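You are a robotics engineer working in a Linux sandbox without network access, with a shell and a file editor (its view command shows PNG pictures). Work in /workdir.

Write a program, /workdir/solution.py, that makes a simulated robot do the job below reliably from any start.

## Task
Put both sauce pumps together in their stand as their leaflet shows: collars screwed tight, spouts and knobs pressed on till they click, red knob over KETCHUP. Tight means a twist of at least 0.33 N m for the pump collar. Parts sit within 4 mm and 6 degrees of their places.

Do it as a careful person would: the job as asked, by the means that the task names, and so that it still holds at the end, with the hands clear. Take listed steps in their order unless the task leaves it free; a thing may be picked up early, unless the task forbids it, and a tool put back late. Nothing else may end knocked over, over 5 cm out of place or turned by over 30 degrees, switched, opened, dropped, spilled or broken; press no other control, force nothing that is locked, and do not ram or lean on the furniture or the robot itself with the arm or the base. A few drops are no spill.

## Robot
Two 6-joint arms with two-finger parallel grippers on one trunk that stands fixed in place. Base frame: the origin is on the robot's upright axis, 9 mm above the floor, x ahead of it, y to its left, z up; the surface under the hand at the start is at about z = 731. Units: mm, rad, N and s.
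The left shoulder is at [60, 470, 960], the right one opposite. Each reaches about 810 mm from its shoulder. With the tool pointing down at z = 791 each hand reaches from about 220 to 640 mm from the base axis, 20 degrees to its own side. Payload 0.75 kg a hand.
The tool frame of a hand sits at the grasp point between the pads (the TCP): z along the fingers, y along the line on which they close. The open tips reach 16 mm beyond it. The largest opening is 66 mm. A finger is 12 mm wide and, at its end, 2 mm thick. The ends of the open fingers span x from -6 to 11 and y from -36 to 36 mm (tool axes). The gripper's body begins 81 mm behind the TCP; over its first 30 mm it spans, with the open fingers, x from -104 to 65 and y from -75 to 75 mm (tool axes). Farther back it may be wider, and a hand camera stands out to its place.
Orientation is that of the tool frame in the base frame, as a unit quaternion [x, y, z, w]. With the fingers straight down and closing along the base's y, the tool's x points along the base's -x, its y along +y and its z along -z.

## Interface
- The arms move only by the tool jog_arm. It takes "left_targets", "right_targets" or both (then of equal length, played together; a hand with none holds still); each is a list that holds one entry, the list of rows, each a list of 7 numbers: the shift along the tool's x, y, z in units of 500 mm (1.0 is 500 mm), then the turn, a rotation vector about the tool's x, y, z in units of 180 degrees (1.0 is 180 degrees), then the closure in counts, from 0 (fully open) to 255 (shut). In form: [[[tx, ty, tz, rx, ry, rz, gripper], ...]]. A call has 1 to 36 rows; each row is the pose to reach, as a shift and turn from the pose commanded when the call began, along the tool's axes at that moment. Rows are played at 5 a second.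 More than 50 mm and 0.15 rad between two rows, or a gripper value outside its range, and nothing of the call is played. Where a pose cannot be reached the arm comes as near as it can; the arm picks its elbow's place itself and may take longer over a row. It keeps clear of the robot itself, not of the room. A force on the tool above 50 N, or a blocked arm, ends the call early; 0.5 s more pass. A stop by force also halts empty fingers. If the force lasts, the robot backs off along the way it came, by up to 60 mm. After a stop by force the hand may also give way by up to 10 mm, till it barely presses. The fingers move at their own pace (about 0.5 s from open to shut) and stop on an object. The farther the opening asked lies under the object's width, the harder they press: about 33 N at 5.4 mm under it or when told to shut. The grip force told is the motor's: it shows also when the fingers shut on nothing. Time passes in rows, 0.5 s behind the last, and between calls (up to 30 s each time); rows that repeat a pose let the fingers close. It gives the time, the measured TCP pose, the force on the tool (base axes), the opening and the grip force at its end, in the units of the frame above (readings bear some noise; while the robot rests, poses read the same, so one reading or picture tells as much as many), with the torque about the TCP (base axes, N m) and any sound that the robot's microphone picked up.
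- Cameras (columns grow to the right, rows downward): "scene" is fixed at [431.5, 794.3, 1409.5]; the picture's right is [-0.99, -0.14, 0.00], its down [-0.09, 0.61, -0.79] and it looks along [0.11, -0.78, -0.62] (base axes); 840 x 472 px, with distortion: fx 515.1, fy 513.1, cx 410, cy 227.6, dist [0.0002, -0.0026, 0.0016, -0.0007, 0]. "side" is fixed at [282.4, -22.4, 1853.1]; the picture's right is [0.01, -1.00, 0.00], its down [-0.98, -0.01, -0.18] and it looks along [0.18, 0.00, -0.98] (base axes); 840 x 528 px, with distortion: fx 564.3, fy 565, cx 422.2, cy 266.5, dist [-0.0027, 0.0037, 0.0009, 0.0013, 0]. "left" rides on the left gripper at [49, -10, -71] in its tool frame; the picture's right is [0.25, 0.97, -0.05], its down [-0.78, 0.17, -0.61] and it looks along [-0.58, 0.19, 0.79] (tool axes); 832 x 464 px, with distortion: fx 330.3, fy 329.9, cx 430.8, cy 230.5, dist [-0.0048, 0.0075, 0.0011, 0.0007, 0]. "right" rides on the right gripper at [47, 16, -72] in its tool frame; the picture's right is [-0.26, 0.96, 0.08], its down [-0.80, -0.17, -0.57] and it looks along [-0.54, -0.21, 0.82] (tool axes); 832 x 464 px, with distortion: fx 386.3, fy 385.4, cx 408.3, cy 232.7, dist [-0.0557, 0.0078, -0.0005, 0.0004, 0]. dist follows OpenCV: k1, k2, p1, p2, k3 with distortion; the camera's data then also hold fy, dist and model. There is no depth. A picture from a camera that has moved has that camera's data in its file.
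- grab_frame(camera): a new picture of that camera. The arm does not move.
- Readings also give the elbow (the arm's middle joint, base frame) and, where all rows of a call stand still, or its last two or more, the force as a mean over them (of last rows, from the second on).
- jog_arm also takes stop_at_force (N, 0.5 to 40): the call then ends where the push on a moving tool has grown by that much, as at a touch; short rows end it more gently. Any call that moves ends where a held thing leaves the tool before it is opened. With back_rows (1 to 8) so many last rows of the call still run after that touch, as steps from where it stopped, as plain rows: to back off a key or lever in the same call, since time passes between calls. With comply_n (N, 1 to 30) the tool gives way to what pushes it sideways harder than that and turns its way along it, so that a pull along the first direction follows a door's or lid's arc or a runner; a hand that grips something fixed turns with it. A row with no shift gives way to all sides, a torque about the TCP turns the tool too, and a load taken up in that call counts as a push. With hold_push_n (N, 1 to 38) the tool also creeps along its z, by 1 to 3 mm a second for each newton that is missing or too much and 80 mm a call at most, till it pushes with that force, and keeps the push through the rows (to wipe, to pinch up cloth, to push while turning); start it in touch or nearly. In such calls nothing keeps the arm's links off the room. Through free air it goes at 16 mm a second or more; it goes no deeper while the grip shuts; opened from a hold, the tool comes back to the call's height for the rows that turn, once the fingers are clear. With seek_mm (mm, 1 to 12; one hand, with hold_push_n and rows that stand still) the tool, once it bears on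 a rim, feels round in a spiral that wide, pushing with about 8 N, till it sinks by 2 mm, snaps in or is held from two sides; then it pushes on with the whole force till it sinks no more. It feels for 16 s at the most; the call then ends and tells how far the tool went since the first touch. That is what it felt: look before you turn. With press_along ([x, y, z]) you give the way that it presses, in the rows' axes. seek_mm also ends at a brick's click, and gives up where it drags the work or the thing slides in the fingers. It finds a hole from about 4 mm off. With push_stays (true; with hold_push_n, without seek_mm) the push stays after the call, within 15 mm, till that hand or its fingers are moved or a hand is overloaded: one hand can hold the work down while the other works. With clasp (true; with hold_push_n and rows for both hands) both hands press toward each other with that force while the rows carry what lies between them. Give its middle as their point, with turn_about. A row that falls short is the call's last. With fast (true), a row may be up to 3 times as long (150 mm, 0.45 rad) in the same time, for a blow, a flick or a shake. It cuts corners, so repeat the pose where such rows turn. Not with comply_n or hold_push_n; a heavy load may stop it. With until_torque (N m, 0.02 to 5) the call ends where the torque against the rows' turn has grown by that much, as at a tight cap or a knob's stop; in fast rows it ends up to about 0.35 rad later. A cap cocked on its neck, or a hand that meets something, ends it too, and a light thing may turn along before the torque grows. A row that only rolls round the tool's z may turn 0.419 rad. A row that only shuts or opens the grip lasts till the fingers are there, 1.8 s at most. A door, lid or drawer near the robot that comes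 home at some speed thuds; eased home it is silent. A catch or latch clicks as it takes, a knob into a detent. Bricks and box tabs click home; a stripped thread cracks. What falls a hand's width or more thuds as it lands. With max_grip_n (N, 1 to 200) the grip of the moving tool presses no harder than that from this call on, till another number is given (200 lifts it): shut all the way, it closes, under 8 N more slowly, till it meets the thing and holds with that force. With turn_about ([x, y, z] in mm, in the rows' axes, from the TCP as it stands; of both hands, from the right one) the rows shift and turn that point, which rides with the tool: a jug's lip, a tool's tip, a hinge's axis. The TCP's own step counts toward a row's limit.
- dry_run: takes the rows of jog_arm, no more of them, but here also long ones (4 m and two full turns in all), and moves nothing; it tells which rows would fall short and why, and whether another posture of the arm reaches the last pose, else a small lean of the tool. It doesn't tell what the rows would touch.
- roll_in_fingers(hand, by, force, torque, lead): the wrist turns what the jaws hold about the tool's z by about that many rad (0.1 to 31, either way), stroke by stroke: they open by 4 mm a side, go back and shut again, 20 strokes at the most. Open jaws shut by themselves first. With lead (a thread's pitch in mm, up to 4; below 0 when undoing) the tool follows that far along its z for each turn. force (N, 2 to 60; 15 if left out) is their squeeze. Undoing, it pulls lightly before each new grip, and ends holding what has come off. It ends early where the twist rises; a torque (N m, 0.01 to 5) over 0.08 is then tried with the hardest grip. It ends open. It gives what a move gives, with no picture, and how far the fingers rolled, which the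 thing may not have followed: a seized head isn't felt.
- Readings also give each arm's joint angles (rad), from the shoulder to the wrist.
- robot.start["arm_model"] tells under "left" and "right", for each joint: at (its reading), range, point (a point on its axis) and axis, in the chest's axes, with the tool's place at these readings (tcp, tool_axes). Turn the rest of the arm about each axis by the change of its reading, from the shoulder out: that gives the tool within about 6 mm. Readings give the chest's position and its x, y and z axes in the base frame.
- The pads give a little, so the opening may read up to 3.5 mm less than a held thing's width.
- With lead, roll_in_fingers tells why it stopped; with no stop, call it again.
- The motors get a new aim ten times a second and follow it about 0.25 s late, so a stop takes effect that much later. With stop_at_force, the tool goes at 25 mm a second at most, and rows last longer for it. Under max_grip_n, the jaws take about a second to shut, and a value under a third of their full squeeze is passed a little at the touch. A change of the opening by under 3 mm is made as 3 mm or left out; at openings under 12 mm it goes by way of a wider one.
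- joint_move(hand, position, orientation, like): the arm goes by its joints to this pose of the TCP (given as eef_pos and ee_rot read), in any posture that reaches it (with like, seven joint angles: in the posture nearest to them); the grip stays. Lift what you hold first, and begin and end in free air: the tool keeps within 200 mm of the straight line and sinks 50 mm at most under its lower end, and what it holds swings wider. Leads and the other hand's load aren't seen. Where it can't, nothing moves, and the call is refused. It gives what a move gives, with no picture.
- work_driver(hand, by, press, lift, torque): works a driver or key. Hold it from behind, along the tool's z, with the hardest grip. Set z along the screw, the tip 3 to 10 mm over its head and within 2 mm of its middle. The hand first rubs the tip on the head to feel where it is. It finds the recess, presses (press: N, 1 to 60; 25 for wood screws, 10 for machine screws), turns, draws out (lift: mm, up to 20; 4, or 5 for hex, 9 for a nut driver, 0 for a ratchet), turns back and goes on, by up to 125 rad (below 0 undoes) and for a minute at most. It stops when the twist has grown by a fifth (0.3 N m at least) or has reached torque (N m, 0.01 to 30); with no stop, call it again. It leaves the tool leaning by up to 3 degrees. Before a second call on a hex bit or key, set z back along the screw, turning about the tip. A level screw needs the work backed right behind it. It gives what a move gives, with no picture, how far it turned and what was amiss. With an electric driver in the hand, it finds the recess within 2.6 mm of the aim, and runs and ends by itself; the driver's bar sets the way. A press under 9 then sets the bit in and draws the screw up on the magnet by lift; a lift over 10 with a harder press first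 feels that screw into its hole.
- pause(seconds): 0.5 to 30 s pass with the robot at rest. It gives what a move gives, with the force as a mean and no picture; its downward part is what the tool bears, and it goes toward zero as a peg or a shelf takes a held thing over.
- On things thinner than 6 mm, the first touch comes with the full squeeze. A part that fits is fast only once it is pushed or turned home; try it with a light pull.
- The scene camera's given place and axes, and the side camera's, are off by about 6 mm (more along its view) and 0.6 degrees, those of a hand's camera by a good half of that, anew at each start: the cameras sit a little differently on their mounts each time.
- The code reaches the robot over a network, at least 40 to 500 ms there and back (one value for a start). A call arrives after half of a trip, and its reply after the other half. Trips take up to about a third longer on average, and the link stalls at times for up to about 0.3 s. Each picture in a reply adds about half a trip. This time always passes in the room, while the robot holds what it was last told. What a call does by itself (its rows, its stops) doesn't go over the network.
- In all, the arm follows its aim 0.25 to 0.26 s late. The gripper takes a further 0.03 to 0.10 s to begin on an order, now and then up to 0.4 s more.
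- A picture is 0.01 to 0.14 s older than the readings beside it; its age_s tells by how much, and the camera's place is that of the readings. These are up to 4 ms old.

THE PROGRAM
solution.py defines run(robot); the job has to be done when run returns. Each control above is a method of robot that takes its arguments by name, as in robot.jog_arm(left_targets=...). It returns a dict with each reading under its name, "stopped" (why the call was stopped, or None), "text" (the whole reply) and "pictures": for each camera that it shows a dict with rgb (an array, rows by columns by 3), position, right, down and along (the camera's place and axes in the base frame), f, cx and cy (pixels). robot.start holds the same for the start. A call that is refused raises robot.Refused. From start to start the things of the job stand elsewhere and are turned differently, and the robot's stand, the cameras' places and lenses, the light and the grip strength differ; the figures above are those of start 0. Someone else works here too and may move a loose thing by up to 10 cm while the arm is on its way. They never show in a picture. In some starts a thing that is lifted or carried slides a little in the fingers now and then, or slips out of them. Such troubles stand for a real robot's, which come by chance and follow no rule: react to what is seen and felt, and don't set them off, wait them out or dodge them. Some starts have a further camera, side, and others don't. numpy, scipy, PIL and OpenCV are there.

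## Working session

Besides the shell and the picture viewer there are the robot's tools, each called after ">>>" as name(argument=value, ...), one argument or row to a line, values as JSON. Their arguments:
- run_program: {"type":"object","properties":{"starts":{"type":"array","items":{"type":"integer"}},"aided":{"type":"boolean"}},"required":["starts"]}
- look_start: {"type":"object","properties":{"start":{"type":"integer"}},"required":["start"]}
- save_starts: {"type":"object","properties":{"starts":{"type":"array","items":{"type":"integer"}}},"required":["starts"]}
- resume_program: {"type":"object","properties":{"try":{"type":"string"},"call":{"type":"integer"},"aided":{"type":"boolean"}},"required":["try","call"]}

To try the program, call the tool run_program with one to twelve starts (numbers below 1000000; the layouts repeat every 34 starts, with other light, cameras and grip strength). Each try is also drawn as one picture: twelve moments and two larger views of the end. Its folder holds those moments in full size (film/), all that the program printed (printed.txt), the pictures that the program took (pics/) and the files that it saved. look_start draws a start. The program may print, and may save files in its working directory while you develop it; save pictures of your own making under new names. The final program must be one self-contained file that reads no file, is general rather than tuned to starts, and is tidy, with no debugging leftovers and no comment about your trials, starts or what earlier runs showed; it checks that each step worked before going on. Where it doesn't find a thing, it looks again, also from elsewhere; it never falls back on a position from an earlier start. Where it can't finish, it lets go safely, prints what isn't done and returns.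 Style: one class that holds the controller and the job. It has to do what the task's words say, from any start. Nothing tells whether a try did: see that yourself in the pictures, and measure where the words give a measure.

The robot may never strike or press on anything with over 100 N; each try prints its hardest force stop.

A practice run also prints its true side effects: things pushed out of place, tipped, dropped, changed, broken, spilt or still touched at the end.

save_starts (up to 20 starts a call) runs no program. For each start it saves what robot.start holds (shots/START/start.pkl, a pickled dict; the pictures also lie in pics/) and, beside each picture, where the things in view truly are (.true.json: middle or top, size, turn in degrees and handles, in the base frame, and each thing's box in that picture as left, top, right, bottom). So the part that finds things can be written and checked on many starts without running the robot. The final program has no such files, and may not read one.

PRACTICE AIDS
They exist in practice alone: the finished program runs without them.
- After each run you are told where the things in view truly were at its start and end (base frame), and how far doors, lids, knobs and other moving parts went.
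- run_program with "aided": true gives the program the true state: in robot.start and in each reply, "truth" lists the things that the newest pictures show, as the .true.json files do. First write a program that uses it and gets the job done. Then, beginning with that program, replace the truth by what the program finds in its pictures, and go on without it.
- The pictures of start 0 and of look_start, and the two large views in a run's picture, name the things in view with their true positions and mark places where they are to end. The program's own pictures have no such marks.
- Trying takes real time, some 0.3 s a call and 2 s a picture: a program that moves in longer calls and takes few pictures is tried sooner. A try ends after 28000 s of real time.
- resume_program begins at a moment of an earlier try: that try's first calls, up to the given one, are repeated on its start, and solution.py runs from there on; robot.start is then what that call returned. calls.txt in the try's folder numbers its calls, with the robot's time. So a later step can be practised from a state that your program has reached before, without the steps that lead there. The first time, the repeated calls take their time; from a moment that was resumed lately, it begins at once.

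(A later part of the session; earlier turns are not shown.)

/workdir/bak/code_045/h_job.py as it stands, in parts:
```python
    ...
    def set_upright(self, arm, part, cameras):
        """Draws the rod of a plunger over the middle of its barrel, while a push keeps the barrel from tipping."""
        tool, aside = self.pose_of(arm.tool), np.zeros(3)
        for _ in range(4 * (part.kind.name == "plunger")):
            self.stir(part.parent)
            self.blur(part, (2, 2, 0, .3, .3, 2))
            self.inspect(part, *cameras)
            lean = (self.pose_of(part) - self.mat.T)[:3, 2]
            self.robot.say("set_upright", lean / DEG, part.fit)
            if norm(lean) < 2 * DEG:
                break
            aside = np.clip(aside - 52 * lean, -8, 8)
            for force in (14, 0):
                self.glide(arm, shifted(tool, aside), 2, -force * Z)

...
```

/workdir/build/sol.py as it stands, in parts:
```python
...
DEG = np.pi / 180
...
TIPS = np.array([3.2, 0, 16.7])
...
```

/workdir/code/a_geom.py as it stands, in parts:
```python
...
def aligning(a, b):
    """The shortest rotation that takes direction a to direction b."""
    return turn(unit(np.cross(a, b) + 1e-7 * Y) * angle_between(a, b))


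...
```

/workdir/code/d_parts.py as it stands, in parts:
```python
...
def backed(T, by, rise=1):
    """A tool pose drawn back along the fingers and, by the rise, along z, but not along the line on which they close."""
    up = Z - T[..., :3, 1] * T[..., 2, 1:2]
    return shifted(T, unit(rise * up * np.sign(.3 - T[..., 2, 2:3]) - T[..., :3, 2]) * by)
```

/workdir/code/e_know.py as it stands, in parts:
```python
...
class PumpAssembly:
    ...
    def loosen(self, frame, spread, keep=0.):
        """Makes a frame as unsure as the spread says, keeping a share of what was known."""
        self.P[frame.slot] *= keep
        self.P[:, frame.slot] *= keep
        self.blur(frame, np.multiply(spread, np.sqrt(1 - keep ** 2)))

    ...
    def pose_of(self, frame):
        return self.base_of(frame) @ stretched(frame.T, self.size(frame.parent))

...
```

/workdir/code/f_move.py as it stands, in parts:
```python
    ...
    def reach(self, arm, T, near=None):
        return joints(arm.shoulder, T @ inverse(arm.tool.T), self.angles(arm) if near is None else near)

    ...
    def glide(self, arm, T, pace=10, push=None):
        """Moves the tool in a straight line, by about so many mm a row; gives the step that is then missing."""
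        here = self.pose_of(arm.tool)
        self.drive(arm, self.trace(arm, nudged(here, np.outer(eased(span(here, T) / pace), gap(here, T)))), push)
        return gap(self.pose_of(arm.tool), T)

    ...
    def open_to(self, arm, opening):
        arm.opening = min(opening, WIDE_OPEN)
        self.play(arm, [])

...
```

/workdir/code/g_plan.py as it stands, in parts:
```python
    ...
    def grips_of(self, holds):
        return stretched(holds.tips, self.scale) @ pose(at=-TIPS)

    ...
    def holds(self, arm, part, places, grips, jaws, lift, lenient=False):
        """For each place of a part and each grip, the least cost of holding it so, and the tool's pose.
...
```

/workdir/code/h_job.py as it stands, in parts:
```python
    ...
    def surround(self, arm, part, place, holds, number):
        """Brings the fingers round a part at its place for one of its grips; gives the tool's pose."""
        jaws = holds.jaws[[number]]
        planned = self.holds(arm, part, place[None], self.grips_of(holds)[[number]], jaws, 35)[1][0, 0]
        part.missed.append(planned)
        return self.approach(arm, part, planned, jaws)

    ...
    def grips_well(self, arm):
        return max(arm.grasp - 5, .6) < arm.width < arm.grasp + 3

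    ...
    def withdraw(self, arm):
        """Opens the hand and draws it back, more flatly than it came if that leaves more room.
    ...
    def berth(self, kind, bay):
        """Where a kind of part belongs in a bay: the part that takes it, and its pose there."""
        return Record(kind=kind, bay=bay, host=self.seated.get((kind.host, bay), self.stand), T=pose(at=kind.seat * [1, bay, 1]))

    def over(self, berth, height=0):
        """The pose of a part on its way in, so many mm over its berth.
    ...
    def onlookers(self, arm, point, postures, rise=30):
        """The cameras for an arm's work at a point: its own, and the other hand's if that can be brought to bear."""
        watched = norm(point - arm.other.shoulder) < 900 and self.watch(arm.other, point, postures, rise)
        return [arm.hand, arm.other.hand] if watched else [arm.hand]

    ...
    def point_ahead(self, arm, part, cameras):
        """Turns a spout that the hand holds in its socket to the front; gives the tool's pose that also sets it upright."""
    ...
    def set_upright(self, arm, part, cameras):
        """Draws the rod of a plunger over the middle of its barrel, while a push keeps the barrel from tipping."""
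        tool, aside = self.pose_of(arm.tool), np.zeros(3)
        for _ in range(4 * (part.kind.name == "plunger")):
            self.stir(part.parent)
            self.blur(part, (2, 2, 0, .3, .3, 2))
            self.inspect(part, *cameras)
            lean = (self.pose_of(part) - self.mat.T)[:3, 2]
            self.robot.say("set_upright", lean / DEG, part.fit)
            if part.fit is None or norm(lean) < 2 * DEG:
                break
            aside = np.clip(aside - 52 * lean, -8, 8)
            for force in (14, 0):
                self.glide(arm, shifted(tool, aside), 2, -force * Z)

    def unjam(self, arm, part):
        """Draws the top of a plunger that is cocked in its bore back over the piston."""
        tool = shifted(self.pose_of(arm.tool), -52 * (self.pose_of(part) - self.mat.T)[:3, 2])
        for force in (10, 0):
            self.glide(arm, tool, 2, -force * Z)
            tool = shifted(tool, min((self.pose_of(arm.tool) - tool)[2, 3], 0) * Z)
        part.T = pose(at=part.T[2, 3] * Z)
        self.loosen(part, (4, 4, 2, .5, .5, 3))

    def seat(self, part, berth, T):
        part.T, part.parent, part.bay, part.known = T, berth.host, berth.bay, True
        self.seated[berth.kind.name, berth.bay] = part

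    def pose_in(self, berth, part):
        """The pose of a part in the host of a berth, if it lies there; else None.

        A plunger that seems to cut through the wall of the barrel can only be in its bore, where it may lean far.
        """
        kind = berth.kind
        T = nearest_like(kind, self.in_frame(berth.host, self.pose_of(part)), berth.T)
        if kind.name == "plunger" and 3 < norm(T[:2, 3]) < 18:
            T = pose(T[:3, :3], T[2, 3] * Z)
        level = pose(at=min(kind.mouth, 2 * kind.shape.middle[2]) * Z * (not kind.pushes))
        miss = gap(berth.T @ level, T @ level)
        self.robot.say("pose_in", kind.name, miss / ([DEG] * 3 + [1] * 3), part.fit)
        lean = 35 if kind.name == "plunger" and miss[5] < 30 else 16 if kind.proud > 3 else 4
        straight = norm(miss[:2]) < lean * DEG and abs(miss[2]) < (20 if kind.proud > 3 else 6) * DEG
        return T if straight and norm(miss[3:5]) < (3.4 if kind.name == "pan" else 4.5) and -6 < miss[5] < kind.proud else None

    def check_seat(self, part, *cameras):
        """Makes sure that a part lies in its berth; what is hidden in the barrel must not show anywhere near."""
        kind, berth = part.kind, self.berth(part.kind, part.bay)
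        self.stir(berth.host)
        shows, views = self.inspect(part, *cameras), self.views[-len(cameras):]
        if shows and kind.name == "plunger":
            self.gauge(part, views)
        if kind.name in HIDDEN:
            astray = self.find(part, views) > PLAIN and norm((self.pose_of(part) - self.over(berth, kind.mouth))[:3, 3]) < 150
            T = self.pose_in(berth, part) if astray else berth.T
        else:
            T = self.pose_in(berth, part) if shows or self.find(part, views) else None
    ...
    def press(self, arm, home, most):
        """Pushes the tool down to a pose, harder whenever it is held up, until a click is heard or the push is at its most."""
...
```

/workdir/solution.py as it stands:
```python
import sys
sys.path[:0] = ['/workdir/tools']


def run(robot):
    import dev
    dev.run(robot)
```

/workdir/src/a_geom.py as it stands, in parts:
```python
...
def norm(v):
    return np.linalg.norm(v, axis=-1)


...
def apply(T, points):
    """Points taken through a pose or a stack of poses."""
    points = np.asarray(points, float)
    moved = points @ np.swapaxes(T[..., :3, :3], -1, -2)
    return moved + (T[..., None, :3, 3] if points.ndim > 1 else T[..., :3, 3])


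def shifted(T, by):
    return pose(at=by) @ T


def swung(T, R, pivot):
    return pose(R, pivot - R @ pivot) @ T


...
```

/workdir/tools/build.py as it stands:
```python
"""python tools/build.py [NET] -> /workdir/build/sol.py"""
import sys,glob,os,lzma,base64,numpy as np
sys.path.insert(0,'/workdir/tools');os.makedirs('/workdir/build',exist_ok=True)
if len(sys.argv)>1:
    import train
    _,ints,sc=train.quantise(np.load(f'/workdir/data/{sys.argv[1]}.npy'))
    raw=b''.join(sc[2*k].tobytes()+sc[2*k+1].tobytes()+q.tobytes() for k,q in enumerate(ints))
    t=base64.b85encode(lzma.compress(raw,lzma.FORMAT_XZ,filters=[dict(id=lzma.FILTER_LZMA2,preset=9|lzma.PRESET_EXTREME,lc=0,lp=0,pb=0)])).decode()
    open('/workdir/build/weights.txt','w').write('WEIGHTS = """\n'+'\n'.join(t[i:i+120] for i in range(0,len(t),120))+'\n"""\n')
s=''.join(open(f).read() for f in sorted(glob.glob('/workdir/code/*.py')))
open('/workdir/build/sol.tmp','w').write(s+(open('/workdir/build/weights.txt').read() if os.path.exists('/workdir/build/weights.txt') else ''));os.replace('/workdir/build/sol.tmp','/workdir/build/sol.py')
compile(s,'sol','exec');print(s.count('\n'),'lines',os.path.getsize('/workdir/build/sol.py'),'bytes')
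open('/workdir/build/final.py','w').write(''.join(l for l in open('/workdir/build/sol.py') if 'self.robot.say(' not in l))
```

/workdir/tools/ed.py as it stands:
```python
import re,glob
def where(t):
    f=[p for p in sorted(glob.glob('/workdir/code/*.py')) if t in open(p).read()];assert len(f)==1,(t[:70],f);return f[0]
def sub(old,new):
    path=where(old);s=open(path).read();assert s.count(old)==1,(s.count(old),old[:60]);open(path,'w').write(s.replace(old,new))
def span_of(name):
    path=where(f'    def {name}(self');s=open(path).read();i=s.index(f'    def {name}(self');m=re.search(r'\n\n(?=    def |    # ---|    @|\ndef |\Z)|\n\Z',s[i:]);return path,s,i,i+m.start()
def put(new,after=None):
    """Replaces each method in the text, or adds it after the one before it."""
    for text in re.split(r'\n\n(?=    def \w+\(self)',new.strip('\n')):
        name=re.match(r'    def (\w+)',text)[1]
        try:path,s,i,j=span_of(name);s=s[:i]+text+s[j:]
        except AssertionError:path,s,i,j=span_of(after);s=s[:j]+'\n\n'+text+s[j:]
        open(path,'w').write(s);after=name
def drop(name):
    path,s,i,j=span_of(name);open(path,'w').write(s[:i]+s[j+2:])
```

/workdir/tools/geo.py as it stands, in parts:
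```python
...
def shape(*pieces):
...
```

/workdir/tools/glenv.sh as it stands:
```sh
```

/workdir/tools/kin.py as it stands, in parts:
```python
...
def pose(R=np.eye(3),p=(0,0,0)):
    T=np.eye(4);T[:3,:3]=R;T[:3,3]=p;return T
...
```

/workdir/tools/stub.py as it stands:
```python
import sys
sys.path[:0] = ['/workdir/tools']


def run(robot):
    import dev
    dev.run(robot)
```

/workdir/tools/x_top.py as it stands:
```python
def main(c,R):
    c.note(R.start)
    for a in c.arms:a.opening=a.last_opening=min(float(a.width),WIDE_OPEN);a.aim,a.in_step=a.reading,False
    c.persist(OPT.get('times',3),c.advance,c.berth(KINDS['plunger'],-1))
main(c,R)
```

>>> resume_program(
  try="046_start423",
  call=489,
)

```text
start 423: the program ran to its end; ended at 886 s after 62 calls; force stops 0; side effects: sp plunger m is still touched; picture: runs/049_start423/film.png
truly, at the start (base frame, mm): drip pan middle [484.0, 128.0, 766.0], turned 81.0 degrees; drip grate middle [443.0, -363.0, 766.0], turned 91.0 degrees; pump barrel middle [591.0, 46.0, 803.0], turned 171.0 degrees; valve ball middle [436.0, -48.0, 766.0], turned -39.0 degrees; pump spring middle [509.0, 268.0, 782.0], turned -27.0 degrees; pump plunger middle [563.0, 198.0, 793.0], turned -99.0 degrees; sauce jar middle [688.0, 58.0, 802.0], turned -162.0 degrees; pump lid middle [681.0, 178.0, 771.0], turned -170.0 degrees; pump barrel middle [567.0, -281.0, 803.0], turned -36.0 degrees; valve ball middle [505.0, -265.0, 766.0], turned 68.0 degrees; pump spring middle [562.0, -448.0, 782.0], turned -174.0 degrees; pump plunger middle [572.0, -496.0, 793.0], turned 37.0 degrees; sauce jar middle [650.0, -314.0, 802.0], turned 87.0 degrees; pump lid middle [638.0, -440.0, 771.0], turned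 120.0 degrees; pump collar middle [535.0, 34.0, 771.0], turned 128.0 degrees; pump spout middle [553.0, 259.0, 765.0], turned 53.0 degrees
truly, at the end (base frame, mm): drip pan middle [518.0, -121.0, 773.0], turned 89.0 degrees; drip grate middle [519.0, -122.0, 778.0], turned 90.0 degrees; pump barrel middle [620.0, -71.0, 835.0], turned 162.0 degrees; pump plunger middle [619.0, -70.0, 880.0], turned -123.0 degrees; sauce jar middle [604.0, -70.0, 809.0], turned 90.0 degrees; pump lid middle [604.0, -70.0, 859.0], turned -90.0 degrees; pump barrel middle [623.0, -171.0, 835.0], turned -41.0 degrees; pump plunger middle [622.0, -166.0, 896.0], turned 57.0 degrees; sauce jar middle [605.0, -171.0, 809.0], turned 89.0 degrees; pump lid middle [606.0, -170.0, 859.0], turned -91.0 degrees; pump collar middle [536.0, 34.0, 771.0], turned 128.0 degrees; pump spout middle [553.0, 259.0, 765.0], turned 53.0 degrees; red pump knob middle [515.0, -369.0, 773.0], turned 89.0 degrees; pump collar middle [411.0, -200.0, 768.0], turned -160.0 degrees; pump spout middle [480.0, -482.0, 766.0], turned 150.0 degrees; yellow pump knob middle [547.0, 104.0, 773.0], turned -35.0 degrees
dev limit
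calls 550 time 886 cpu 13 seated 14
```

```bash
cd /workdir && . tools/env.sh; d=$(ls -dt runs/*423* | head -1); echo $d; sed -E 's/ +/ /g;s/\[ /[/g' $d/trace.txt | grep -v " hop \| travel \| watch " | cut -c1-130; ls $d/pics | grep png | tr '\n' ' '
```

```text
runs/049_start423
 488 798.0 real 0.0
 488 798.0 push_home plunger#34
 488 798.0 approach right plunger#34 [595.6 -173. 935. ] t50 a-3 [[29.8 11.8]]
 488 798.0 park left
 493 808.5 look right stand 0.68 plu34:0.74 (0.5s)
 494 810.8 glide right [588.7 -172.7 949.8] t50 a-3 err [-0.5 -1.9 -0.5] [-0.4 0.2 0.2] F [-6.3 -4.2 0.9] Mz 0.0 w 27.9
 495 810.8 look right stand 0.79 plu34:0.87 (0.5s)
 496 812.8 glide right [596. -173.2 935.4] t50 a-3 err [-0.2 -0.7 -1.1] [-0.3 0.2 0.4] F [-6.3 -5.5 0.9] Mz -0.06 w 27.9
 496 812.8 -> [596. -173.2 935.4] t50 a-3
 498 817.7 open_to right 0.00 -> 9.9
 498 817.7 unjam right plunger#34 (right,left)
 499 819.9 glide right [607.9 -168.6 936.6] t51 a-3 err [-1.7 -1.7 -3.1] [-0.5 0.3 -0.4] F [-10.1 -6.3 10.7] Mz -0.05 w 9.9
 500 821.1 glide right [607.9 -168.6 933.5] t51 a-3 err [0.1 -1.9 0.8] [-0.7 -0.1 -0.1] F [-10.9 -6.6 3.6] Mz -0.09 w 9.9
 502 821.1 look right left stand 0.79 plu34:0.76 (1.0s)
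 502 821.1 set_upright [-1.7 0.6 -0. ] 0.7564102564102564
 502 821.1 press right [607.6 -169.9 901.1] t51 a-3 43
 503 823.7 glide right [607.6 -169.9 931.2] t51 a-3 err [0.5 0.3 3. ] [-0.3 -0.4 0.2] F [-3.1 -1.5 8.8] Mz -0.08 w 9.9
 504 824.9 glide right [607.6 -169.9 931.2] t51 a-3 err [0.1 0.4 2.5] [-0.2 -0.3 0. ] F [-5.3 -1.6 10.3] Mz -0.08 w 9.9
 505 826.1 glide right [607.6 -169.9 930.7] t51 a-3 err [0.2 0.6 2.5] [-0.3 -0.5 -0.1] F [-2.3 0.1 15.9] Mz 0.03 w 9.9
 506 827.4 glide right [607.6 -169.9 930.2] t51 a-3 err [-0. 0.3 2.7] [-0.3 -0.5 -0. ] F [-3.9 -3.2 18.9] Mz -0.04 w 9.9
 507 828.6 glide right [607.6 -169.9 929.9] t51 a-3 err [0.1 0.1 2.6] [-0.4 -0.4 0.2] F [-5.6 -2.8 21.8] Mz -0.13 w 9.9
 508 829.9 glide right [607.6 -169.9 929.5] t51 a-3 err [0.2 0.2 3. ] [-0.3 -0.4 0.1] F [-1.3 1.1 26.2] Mz 0.02 w 9.9
 509 831.1 glide right [607.6 -169.9 929.5] t51 a-3 err [-0.6 -0.5 -2.7] [0.1 0.3 -0.5] F [-5.5 -3.4 26.3] Mz 0.04 w 9.6
 510 832.3 glide right [607.6 -169.9 923.7] t51 a-3 err [-5.6 0.8 -14.4] [-0.6 1.5 -0.4] F [-0.8 2.5 22.9] Mz 0.04 w 9.9
 511 833.7 glide right [607.6 -169.9 906.3] t51 a-3 err [-7.5 0.7 -9.5] [-0.6 1.6 -0.5] F [-8. -1.6 27.7] Mz -0.13 w 9.9
 514 835.7 look right left stand 0.67 pan23:0.48 gra24:0.57 lid28:0.42 bar30:0.54 plu33:0.51 (1.1s)
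 514 835.7 set_upright [-1.9 -0.6 -0. ] None
 515 838.4 glide right [607.1 -166.5 898.3] t51 a-3 err [-2.2 -0.3 -1. ] [-0.2 0.4 -0.4] F [-11.8 -5. 18.2] Mz -0.18 w 9.9
 516 839.6 glide right [607.1 -166.5 898.3] t51 a-3 err [-1.7 -0.2 -0.4] [-0.5 0.1 -0.3] F [-3.6 0.3 0.9] Mz -0.18 w 9.9
 518 839.6 look right left stand 0.80 pan23:0.54 plu33:0.51 (0.9s)
 518 839.6 set_upright [-3.2 -0.7 -0.1] None
 519 842.4 glide right [610. -165.9 898.4] t51 a-3 err [-4.2 -0.2 -1.6] [-0.4 0.3 -0.5] F [-17.4 -9.7 18.1] Mz 0.0 w 9.9
 520 843.8 glide right [610. -165.9 898.4] t51 a-3 err [-2.9 0.1 -0.8] [-0.5 0.3 -0.4] F [-16.1 -8.9 6.3] Mz -0.16 w 9.9
 522 843.8 look right left stand 0.80 plu33:0.42 (0.9s)
 522 843.8 set_upright [-4.3 -0.3 -0.2] None
 523 846.6 glide right [613.3 -165.6 898.5] t51 a-3 err [-4.4 0.3 -1.3] [-0.4 0.4 -0.6] F [-17.6 -9.7 17.9] Mz -0.04 w 9.9
 524 848.2 glide right [613.3 -165.6 898.5] t51 a-3 err [-3.6 -0.2 -1.1] [-0.5 0.6 -0.6] F [-12.5 -6.6 2.9] Mz -0.12 w 9.9
 526 848.2 look right left stand 0.78 pan23:0.36 gra24:0.32 plu33:0.46 (1.1s)
 526 848.2 set_upright [-4.7 -1.2 -0.2] None
 527 851.1 glide right [613.3 -164.6 898.7] t51 a-3 err [-3.4 -1.2 -1.9] [-0.9 0.4 -0.4] F [-14.9 -6.4 16.7] Mz -0.11 w 9.9
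 528 852.5 glide right [613.3 -164.6 898.7] t51 a-3 err [-3.1 -1.1 -1.6] [-0.9 0.5 -0.4] F [-14.9 -8. 4.5] Mz -0.22 w 9.9
 528 852.5 withdraw right
 529 853.7 open_to right 27.84 -> 27.9
 529 853.7 rise 1 [7. 6.2 5.5]
 530 855.5 glide right [595.2 -162.9 936.9] t51 a-3 err [0. 0.1 0.5] [0. -0. -0.3] F [7.6 6.7 -2. ] Mz -0.12 w 27.9
 530 855.5 check_seat plunger#34 right left
 532 855.5 look right left stand 0.77 pan23:0.31 gra24:0.36 plu34:0.58 (1.0s)
 532 855.5 pose_in plunger [-0.9 -12.9 0. -0.3 0.9 17.4] 0.7424242424242424
 532 855.5 real 4.1
 532 855.5 push_home plunger#34
 532 855.5 approach right plunger#34 [604.8 -169.6 928.5] t50 a60 [[29.8 11.8]]
 534 859.9 glide right [586.1 -161.8 955.5] t51 a-3 err [0.7 0.4 0.9] [0.2 -0.1 0.1] F [7.1 6.4 -1.5] Mz 0.04 w 27.9
 536 864.3 look right stand 0.66 plu34:0.33 (0.5s)
 536 864.3 refit plunger#34 0.65 [622.5 -166.1 868.6] tilt 21.5 yaw -2.6 (0.9s)
 537 867.1 glide right [591.7 -177.5 945.1] t56 a55 err [-0.5 1.8 0.3] [0.2 0.2 -0.1] F [1.7 -0.1 2.6] Mz -0.09 w 27.9
 538 867.1 look right stand 0.76 plu34:0.65 (0.5s)
 539 869.1 glide right [598.2 -170.1 930.5] t55 a55 err [-0.7 -0.4 -0.8] [-0.1 -0.2 0.2] F [-8.7 -3.5 0.8] Mz 0.05 w 27.9
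 539 869.1 -> [598.2 -170.1 930.5] t55 a55
 541 872.4 open_to right 0.00 -> 9.9
 541 872.4 unjam right plunger#34 (right,left)
 542 875.4 glide right [620.8 -175.2 935.3] t55 a54 err [-6.5 5.4 -7.6] [0. 1.2 1. ] F [-11.5 -3. 9.6] Mz 0.01 w 9.6
 543 877.2 glide right [620.8 -175.2 927.7] t55 a54 err [-5. 7.8 0.7] [0.4 0.7 0.9] F [-3.3 -1. 3.7] Mz 0.15 w 9.6
 545 877.2 look right left stand 0.79 plu34:0.48 (1.0s)
 545 877.2 set_upright [-2. 8.2 -0.6] 0.4810126582278481
 546 880.4 glide right [617.6 -174.8 929. ] t55 a56 err [-3.8 5.2 -2.9] [-0.6 0. 0.8] F [3. 2.5 5.9] Mz -0.05 w 9.6
 547 882.2 glide right [617.6 -174.8 929. ] t55 a56 err [-3.2 3.7 -2. ] [0. 0.5 0.5] F [-1.4 0.8 -3.6] Mz -0.03 w 9.6
 549 882.2 look right left stand 0.81 plu34:0.44 (0.9s)
 549 882.2 refit plunger#34 0.67 [622.9 -169.8 863.5] tilt 8.2 yaw 5.9 (1.5s)
 549 882.2 set_upright [-2.2 7.9 -0.6] 0.6666666666666666
 550 885.9 glide right [619.6 -175.4 929.5] t55 a56 err [-4.4 5. -4. ] [-0.1 0.6 0.8] F [-9.8 -2.8 15.3] Mz 0.01 w 9.6
 550 885.9 dev limit
543_right.png 545_right.png 551_right.png 552_left.png 563_right.png 564_left.png 568_right.png 569_left.png 572_right.png 573_left.png 576_right.png 577_left.png 582_right.png 583_left.png 587_right.png 589_right.png 595_right.png 596_left.png 599_right.png 600_left.png 
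```

```bash
cd /workdir && . tools/env.sh; python - <<'E'
from ed import *
put('''
    def unjam(self, arm, part):
        """Draws the top of a plunger that is cocked in its bore back over the piston."""
        tool = shifted(self.pose_of(arm.tool), -52 * (self.pose_of(part) - self.mat.T)[:3, 2])
        for force in (10, 0):
            self.glide(arm, tool, 2, -force * Z)
            tool = shifted(tool, min((self.pose_of(arm.tool) - tool)[2, 3], 0) * Z)
        part.T = pose(at=part.T[2, 3] * Z)
        self.loosen(part, (4, 4, 2, .5, .5, 3))

    def push_home(self, part):
        """Presses a push fit that has been put in: a plunger down on its spring, the others until they click.

        The fingers may slide along the rod of a tight plunger. It is then pressed on its top, once it is no longer cocked.
        """
        kind, pushes, place = part.kind, part.kind.pushes, self.pose_of(part)
        cocked = kind.name == "plunger" and norm((place - self.mat.T)[:3, 2]) > 7 * DEG
        if cocked:
            place = swung(place, aligning(place[:3, 2], self.mat.T[:3, 2]), apply(place, 60 * Z))
        unwanted = (pushes.jaws[:, 1] > 0) == (part.presses % 3 > 0 and not cocked)
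        places = np.array([place, self.over(self.berth(kind, part.bay), -5)])
        costs = [self.holds(arm, part, places, self.grips_of(pushes), pushes.jaws, 35)[0] for arm in self.arms]
        costs = [(now + then.clip(None, 30)) / 2 + pushes.costs + 20 * unwanted for now, then in costs]
        if not np.isfinite(np.min(costs)):
            raise RuntimeError(f"the {kind.name} cannot be reached")
        hand, number = np.unravel_index(np.argmin(costs), np.shape(costs))
        arm = self.arms[hand]
        tool, cameras = self.surround(arm, part, place, pushes, number), [arm.hand]
        if kind.name != "knob":
            cameras = self.onlookers(arm, apply(tool, TIPS) - 8 * Z, self.reach(arm, np.array([tool, backed(tool, 42)]))[0])
        self.open_to(arm, 0)
        if arm.grasp and not self.grips_well(arm):
            raise RuntimeError(f"the {kind.name} is not in the grip")
        tool, part.missed = self.point_ahead(arm, part, cameras), []
        if arm.grasp and cocked:
            self.unjam(arm, part)
        else:
            proud = part.T[2, 3] - kind.seat[2]
            self.press(arm, shifted(tool, -(proud + 8) * Z), 43)
            if kind.name == "plunger":
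                part.T = shifted(part.T, max((self.pose_of(arm.tool) - tool)[2, 3], -proud) * Z)
        part.presses = 1 if cocked else part.presses + 1
        self.set_upright(arm, part, cameras)
        self.withdraw(arm)
        self.loosen(part, (2, 2, 2, .7, .7, 3))
        self.check_seat(part, *cameras)
''')
sub('            if norm(lean) < 2 * DEG:\n','            if part.fit is None or norm(lean) < 2 * DEG:\n')
E
echo '{"minutes":5,"patience":90,"times":2,"script":"tools/x_top.py","keep":[],"states":["046_start423/state_0488_x.pkl"]}' > dev.json
python tools/build.py; cmp solution.py tools/stub.py; for r in 044 046; do for d in runs/${r}_*; do echo -n "$(date -r $d/solution.py +%H:%M)-$(date -r $d/film.png +%H:%M) "; done; echo; done
```

```text
2339 lines 688858 bytes
05:22-00:00 05:22-00:00 05:23-00:00 05:23-00:00 05:22-00:00 05:21-00:00 05:23-00:00 05:23-00:00 05:23-00:00 05:22-00:00 05:22-00:00 05:23-00:00 
07:18-00:00 07:18-00:00 07:18-00:00 07:17-00:00 07:17-00:00 07:17-00:00 07:19-00:00 07:17-00:00 07:19-00:00 07:19-00:00 07:18-00:00 07:19-00:00 
```

>>> resume_program(
  try="046_start423",
  call=489,
)

```text
start 423: the program ran to its end; ended at 873 s after 50 calls; force stops 1, the hardest at 50 N; side effects: none; picture: runs/050_start423/film.png
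truly, at the start (base frame, mm): drip pan middle [484.0, 128.0, 766.0], turned 81.0 degrees; drip grate middle [443.0, -363.0, 766.0], turned 91.0 degrees; pump barrel middle [591.0, 46.0, 803.0], turned 171.0 degrees; valve ball middle [436.0, -48.0, 766.0], turned -39.0 degrees; pump spring middle [509.0, 268.0, 782.0], turned -27.0 degrees; pump plunger middle [563.0, 198.0, 793.0], turned -99.0 degrees; sauce jar middle [688.0, 58.0, 802.0], turned -162.0 degrees; pump lid middle [681.0, 178.0, 771.0], turned -170.0 degrees; pump barrel middle [567.0, -281.0, 803.0], turned -36.0 degrees; valve ball middle [505.0, -265.0, 766.0], turned 68.0 degrees; pump spring middle [562.0, -448.0, 782.0], turned -174.0 degrees; pump plunger middle [572.0, -496.0, 793.0], turned 37.0 degrees; sauce jar middle [650.0, -314.0, 802.0], turned 87.0 degrees; pump lid middle [638.0, -440.0, 771.0], turned 120.0 degrees; pump collar middle [535.0, 34.0, 771.0], turned 128.0 degrees; pump spout middle [553.0, 259.0, 765.0], turned 53.0 degrees
truly, at the end (base frame, mm): drip pan middle [511.0, -113.0, 773.0], turned 86.0 degrees; drip grate middle [512.0, -113.0, 778.0], turned 87.0 degrees; pump barrel middle [618.0, -70.0, 835.0], turned 159.0 degrees; pump plunger middle [616.0, -69.0, 880.0], turned -126.0 degrees; sauce jar middle [601.0, -68.0, 809.0], turned 86.0 degrees; pump lid middle [601.0, -68.0, 859.0], turned -94.0 degrees; pump barrel middle [614.0, -170.0, 835.0], turned -36.0 degrees; pump plunger middle [608.0, -165.0, 892.0], turned 65.0 degrees; sauce jar middle [596.0, -169.0, 809.0], turned 86.0 degrees; pump lid middle [597.0, -170.0, 859.0], turned -94.0 degrees; pump collar middle [535.0, 34.0, 771.0], turned 128.0 degrees; pump spout middle [553.0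, 259.0, 765.0], turned 53.0 degrees; red pump knob middle [514.0, -369.0, 773.0], turned 89.0 degrees; pump collar middle [411.0, -200.0, 768.0], turned -161.0 degrees; pump spout middle [479.0, -483.0, 766.0], turned 150.0 degrees; yellow pump knob middle [546.0, 104.0, 773.0], turned -35.0 degrees
Trouble: the right arm was stopped in row 10 (right hand): the force on the tool passed i
calls 538 time 873 cpu 7 seated 14
```

```bash
cd /workdir && . tools/env.sh; cp bak/final_045.py solution.py; d=$(ls -dt runs/*423* | head -1); echo $d; sed -E 's/ +/ /g;s/\[ /[/g' $d/trace.txt | grep -v " hop \| travel \| watch " | cut -c1-130; ls $d/pics | grep png | tr '\n' ' '
```

```text
runs/050_start423
 488 798.0 real 0.0
 488 798.0 push_home plunger#34
 488 798.0 approach right plunger#34 [595.6 -173. 935. ] t50 a-3 [[29.8 11.8]]
 488 798.0 park left
 493 808.4 look right stand 0.67 plu34:0.75 (0.4s)
 494 810.6 glide right [588.6 -172.7 949.5] t50 a-3 err [-0.1 -1.9 0.2] [-0.2 -0.1 0.1] F [-4.5 -3.7 1.3] Mz -0.04 w 27.9
 495 810.6 look right stand 0.86 plu34:0.92 (0.5s)
 496 812.6 glide right [596.2 -173.3 935.3] t50 a-3 err [0.1 -0. 0.4] [-0.1 -0.1 0.2] F [-3.9 -2.2 2.1] Mz -0.04 w 27.9
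 496 812.6 -> [596.2 -173.3 935.3] t50 a-3
 498 817.5 open_to right 0.00 -> 9.9
 498 817.5 unjam right plunger#34
 499 819.7 glide right [607.7 -168.1 937.4] t51 a-2 err [-2. -1.9 -3. ] [-0.6 0.6 -0.2] F [-9.3 -5.9 12.4] Mz -0.01 w 9.6
 500 821.1 glide right [607.7 -168.1 934.4] t51 a-2 err [-0.7 0.4 0.3] [-0.4 0. 0.2] F [-9.7 -5.1 3.2] Mz -0.11 w 9.6
 502 821.1 look right left stand 0.77 pan23:0.42 plu34:0.66 (0.9s)
 502 821.1 set_upright [-2.3 0.4 -0. ] 0.6582278481012658
 503 823.5 glide right [609.2 -168. 934.8] t51 a-3 err [-1.6 0.6 -0.9] [-0.2 0.3 -0.3] F [-10.1 -5.4 16.1] Mz -0.01 w 9.6
 504 824.7 glide right [609.2 -168. 934.8] t51 a-3 err [-1.6 0.5 -0.4] [-0.2 0.2 -0.2] F [3.8 4.5 -1.4] Mz -0.11 w 9.6
 506 824.7 look right left stand 0.79 pan23:0.52 plu34:0.65 (1.1s)
 506 824.7 set_upright [-1.8 0.2 -0. ] 0.65
 506 824.7 withdraw right
 507 827.4 open_to right 27.84 -> 27.9
 507 827.4 rise 1 [7. 6.2 5.5]
 508 829.2 glide right [590.7 -166.8 972.9] t50 a-3 err [-0.4 1.1 -1.2] [-0. 0. -0.5] F [6.7 3.9 -2. ] Mz -0.03 w 27.9
 508 829.2 check_seat plunger#34 right left
 510 829.2 look right left stand 0.78 pan23:0.59 plu34:0.65 (0.9s)
 510 829.2 pose_in plunger [-0.4 -4.2 0. 0.4 0.7 21.6] 0.7083333333333334
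 510 829.2 real 1.6
 510 829.2 push_home plunger#34
 510 829.2 approach right plunger#34 [610.3 -165.3 948.7] t83 a41 [[0. 0.]]
 515 838.1 look right stand 0.48 (0.5s)
 516 840.5 glide right [601.5 -171.3 961.7] t83 a41 err [-0.6 -0.5 -1.2] [0.3 0.3 0. ] F [-5.9 -2.8 1.5] Mz -0.04 w 0.0
 517 840.5 look right stand 0.57 plu34:0.72 (0.5s)
 518 842.5 glide right [610. -164.6 949.8] t83 a41 err [-1.2 -0.8 -0.8] [0.1 0. -0.1] F [-6.3 -3.8 2.3] Mz 0.01 w 0.0
 519 843.7 glide right [610. -164.6 949.8] t83 a41 err [-0.6 0.2 -1.5] [-0.1 -0.1 0.1] F [-6.6 -2.6 0.5] Mz 0.02 w 0.0
 519 843.7 -> [610. -164.6 949.8] t83 a41
 520 845.7 open_to right 0.00 -> 0.0
 520 845.7 press right [609.4 -164.7 917.4] t83 a41 43
 521 846.9 glide right [609.4 -164.7 944.7] t83 a41 err [0.3 0.1 2.2] [0.4 -0. 0.1] F [-4.8 -3.2 6.1] Mz 0.02 w 0.0
 522 848.1 glide right [609.4 -164.7 943.9] t83 a41 err [0.5 0.3 2.9] [0.4 -0.3 -0.1] F [-1.3 -0.3 12.8] Mz -0.03 w 0.0
 523 849.4 glide right [609.4 -164.7 943.8] t83 a41 err [-0.2 0.9 2.9] [0.3 -0.4 0.1] F [-2.7 -0.3 15.5] Mz -0.03 w 0.0
 524 850.6 glide right [609.4 -164.7 943.7] t83 a41 err [-0.2 0.9 2.9] [0.3 -0.4 0.1] F [-4.8 -1.9 19.5] Mz 0.05 w 0.0
 525 851.8 glide right [609.4 -164.7 943.6] t83 a41 err [-1.1 2.6 2.2] [-0.1 -0.4 0.3] F [-5.1 -1.5 23.5] Mz 0.02 w 0.0
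 526 853.2 glide right [609.4 -164.7 942.8] t83 a41 err [-2. 4.1 1.6] [-0.3 0. 0.2] F [-2.3 0.1 28.7] Mz -0.06 w 0.0
 527 854.6 glide right [609.4 -164.7 941.4] t83 a41 err [-8.2 12.7 -4.2] [-1.5 0.4 1.6] F [-1.1 3.7 28.4] Mz -0.04 w 0.0
 528 856.7 glide right [609.4 -164.7 934.2] t83 a41 err [-9.3 14.9 2.1] [-1.1 -0.1 1.6] F [-7.5 1. 33. ] Mz -0.1 w 0.0
 529 858.9 glide right [609.4 -164.7 933.3] t83 a41 err [-9.4 15. 2.7] [-1.3 -0.1 1.8] F [-12.9 -1.6 36.9] Mz -0.1 w 0.0
 531 862.5 glide right [609.4 -164.7 933. ] t83 a41 err [-10.7 14.9 2.6] [-1.6 0.1 1.6] F [-14.7 -3.5 42.6] Mz -0.04 w 0.0
 533 866.0 glide right [609.4 -164.7 932.6] t83 a41 err [-11.6 15.5 2.7] [-2.2 0.2 1.9] F [-16.2 -1.5 47.8] Mz -0.18 w 0.0
 535 869.5 !! stopped in row 10 (right hand): the force on the tool passed its limit at 50 N (the readings are from after the stop
 535 869.5 xx glide RuntimeError('the right arm was stopped in row 10 (right hand): the force on the tool passed its limit at 50 N
 535 869.5 xx press RuntimeError('the right arm was stopped in row 10 (right hand): the force on the tool passed its limit at 50 N
 535 869.5 xx push_home RuntimeError('the right arm was stopped in row 10 (right hand): the force on the tool passed its limit at 
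 535 869.5 recover
 535 869.5 withdraw right
 536 870.5 open_to right 4.00 -> 4.3
 536 870.5 rise 1 [7. 6.2 5.5]
 538 873.1 glide right [574.5 -164.7 967.4] t80 a43 err [0.8 1.1 0.9] [0. -0.7 0.1] F [6.6 3.6 -4.5] Mz 0.03 w 4.0
543_right.png 545_right.png 551_right.png 552_left.png 555_right.png 556_left.png 559_right.png 560_left.png 566_right.png 568_right.png 
```

```bash
cd /workdir && cmp solution.py bak/final_045.py && echo same && wc solution.py && ls && ls bak | tail -20 && grep -n "open(\|pickle\|imwrite\|truth\|np.load\|np.save" solution.py | head
```

```text
same
  6915  20379 686697 solution.py
bak
boot
build
code
code_bak1
data
dev.json
pics
runs
shots
solution.py
src
start0
tools
v
code_022
code_023
code_040
code_042
code_044
code_045
final_044.py
final_045.py
n5.npy
n7.npy
pre_screw
sol_n5.py
weights_n5.txt
```

>>> save_starts(
  starts=[423],
)

```text
shots/423: start.pkl, pics/000_scene.true.json, pics/000_right.true.json, pics/000_left.true.json, pics/000_side.true.json
```

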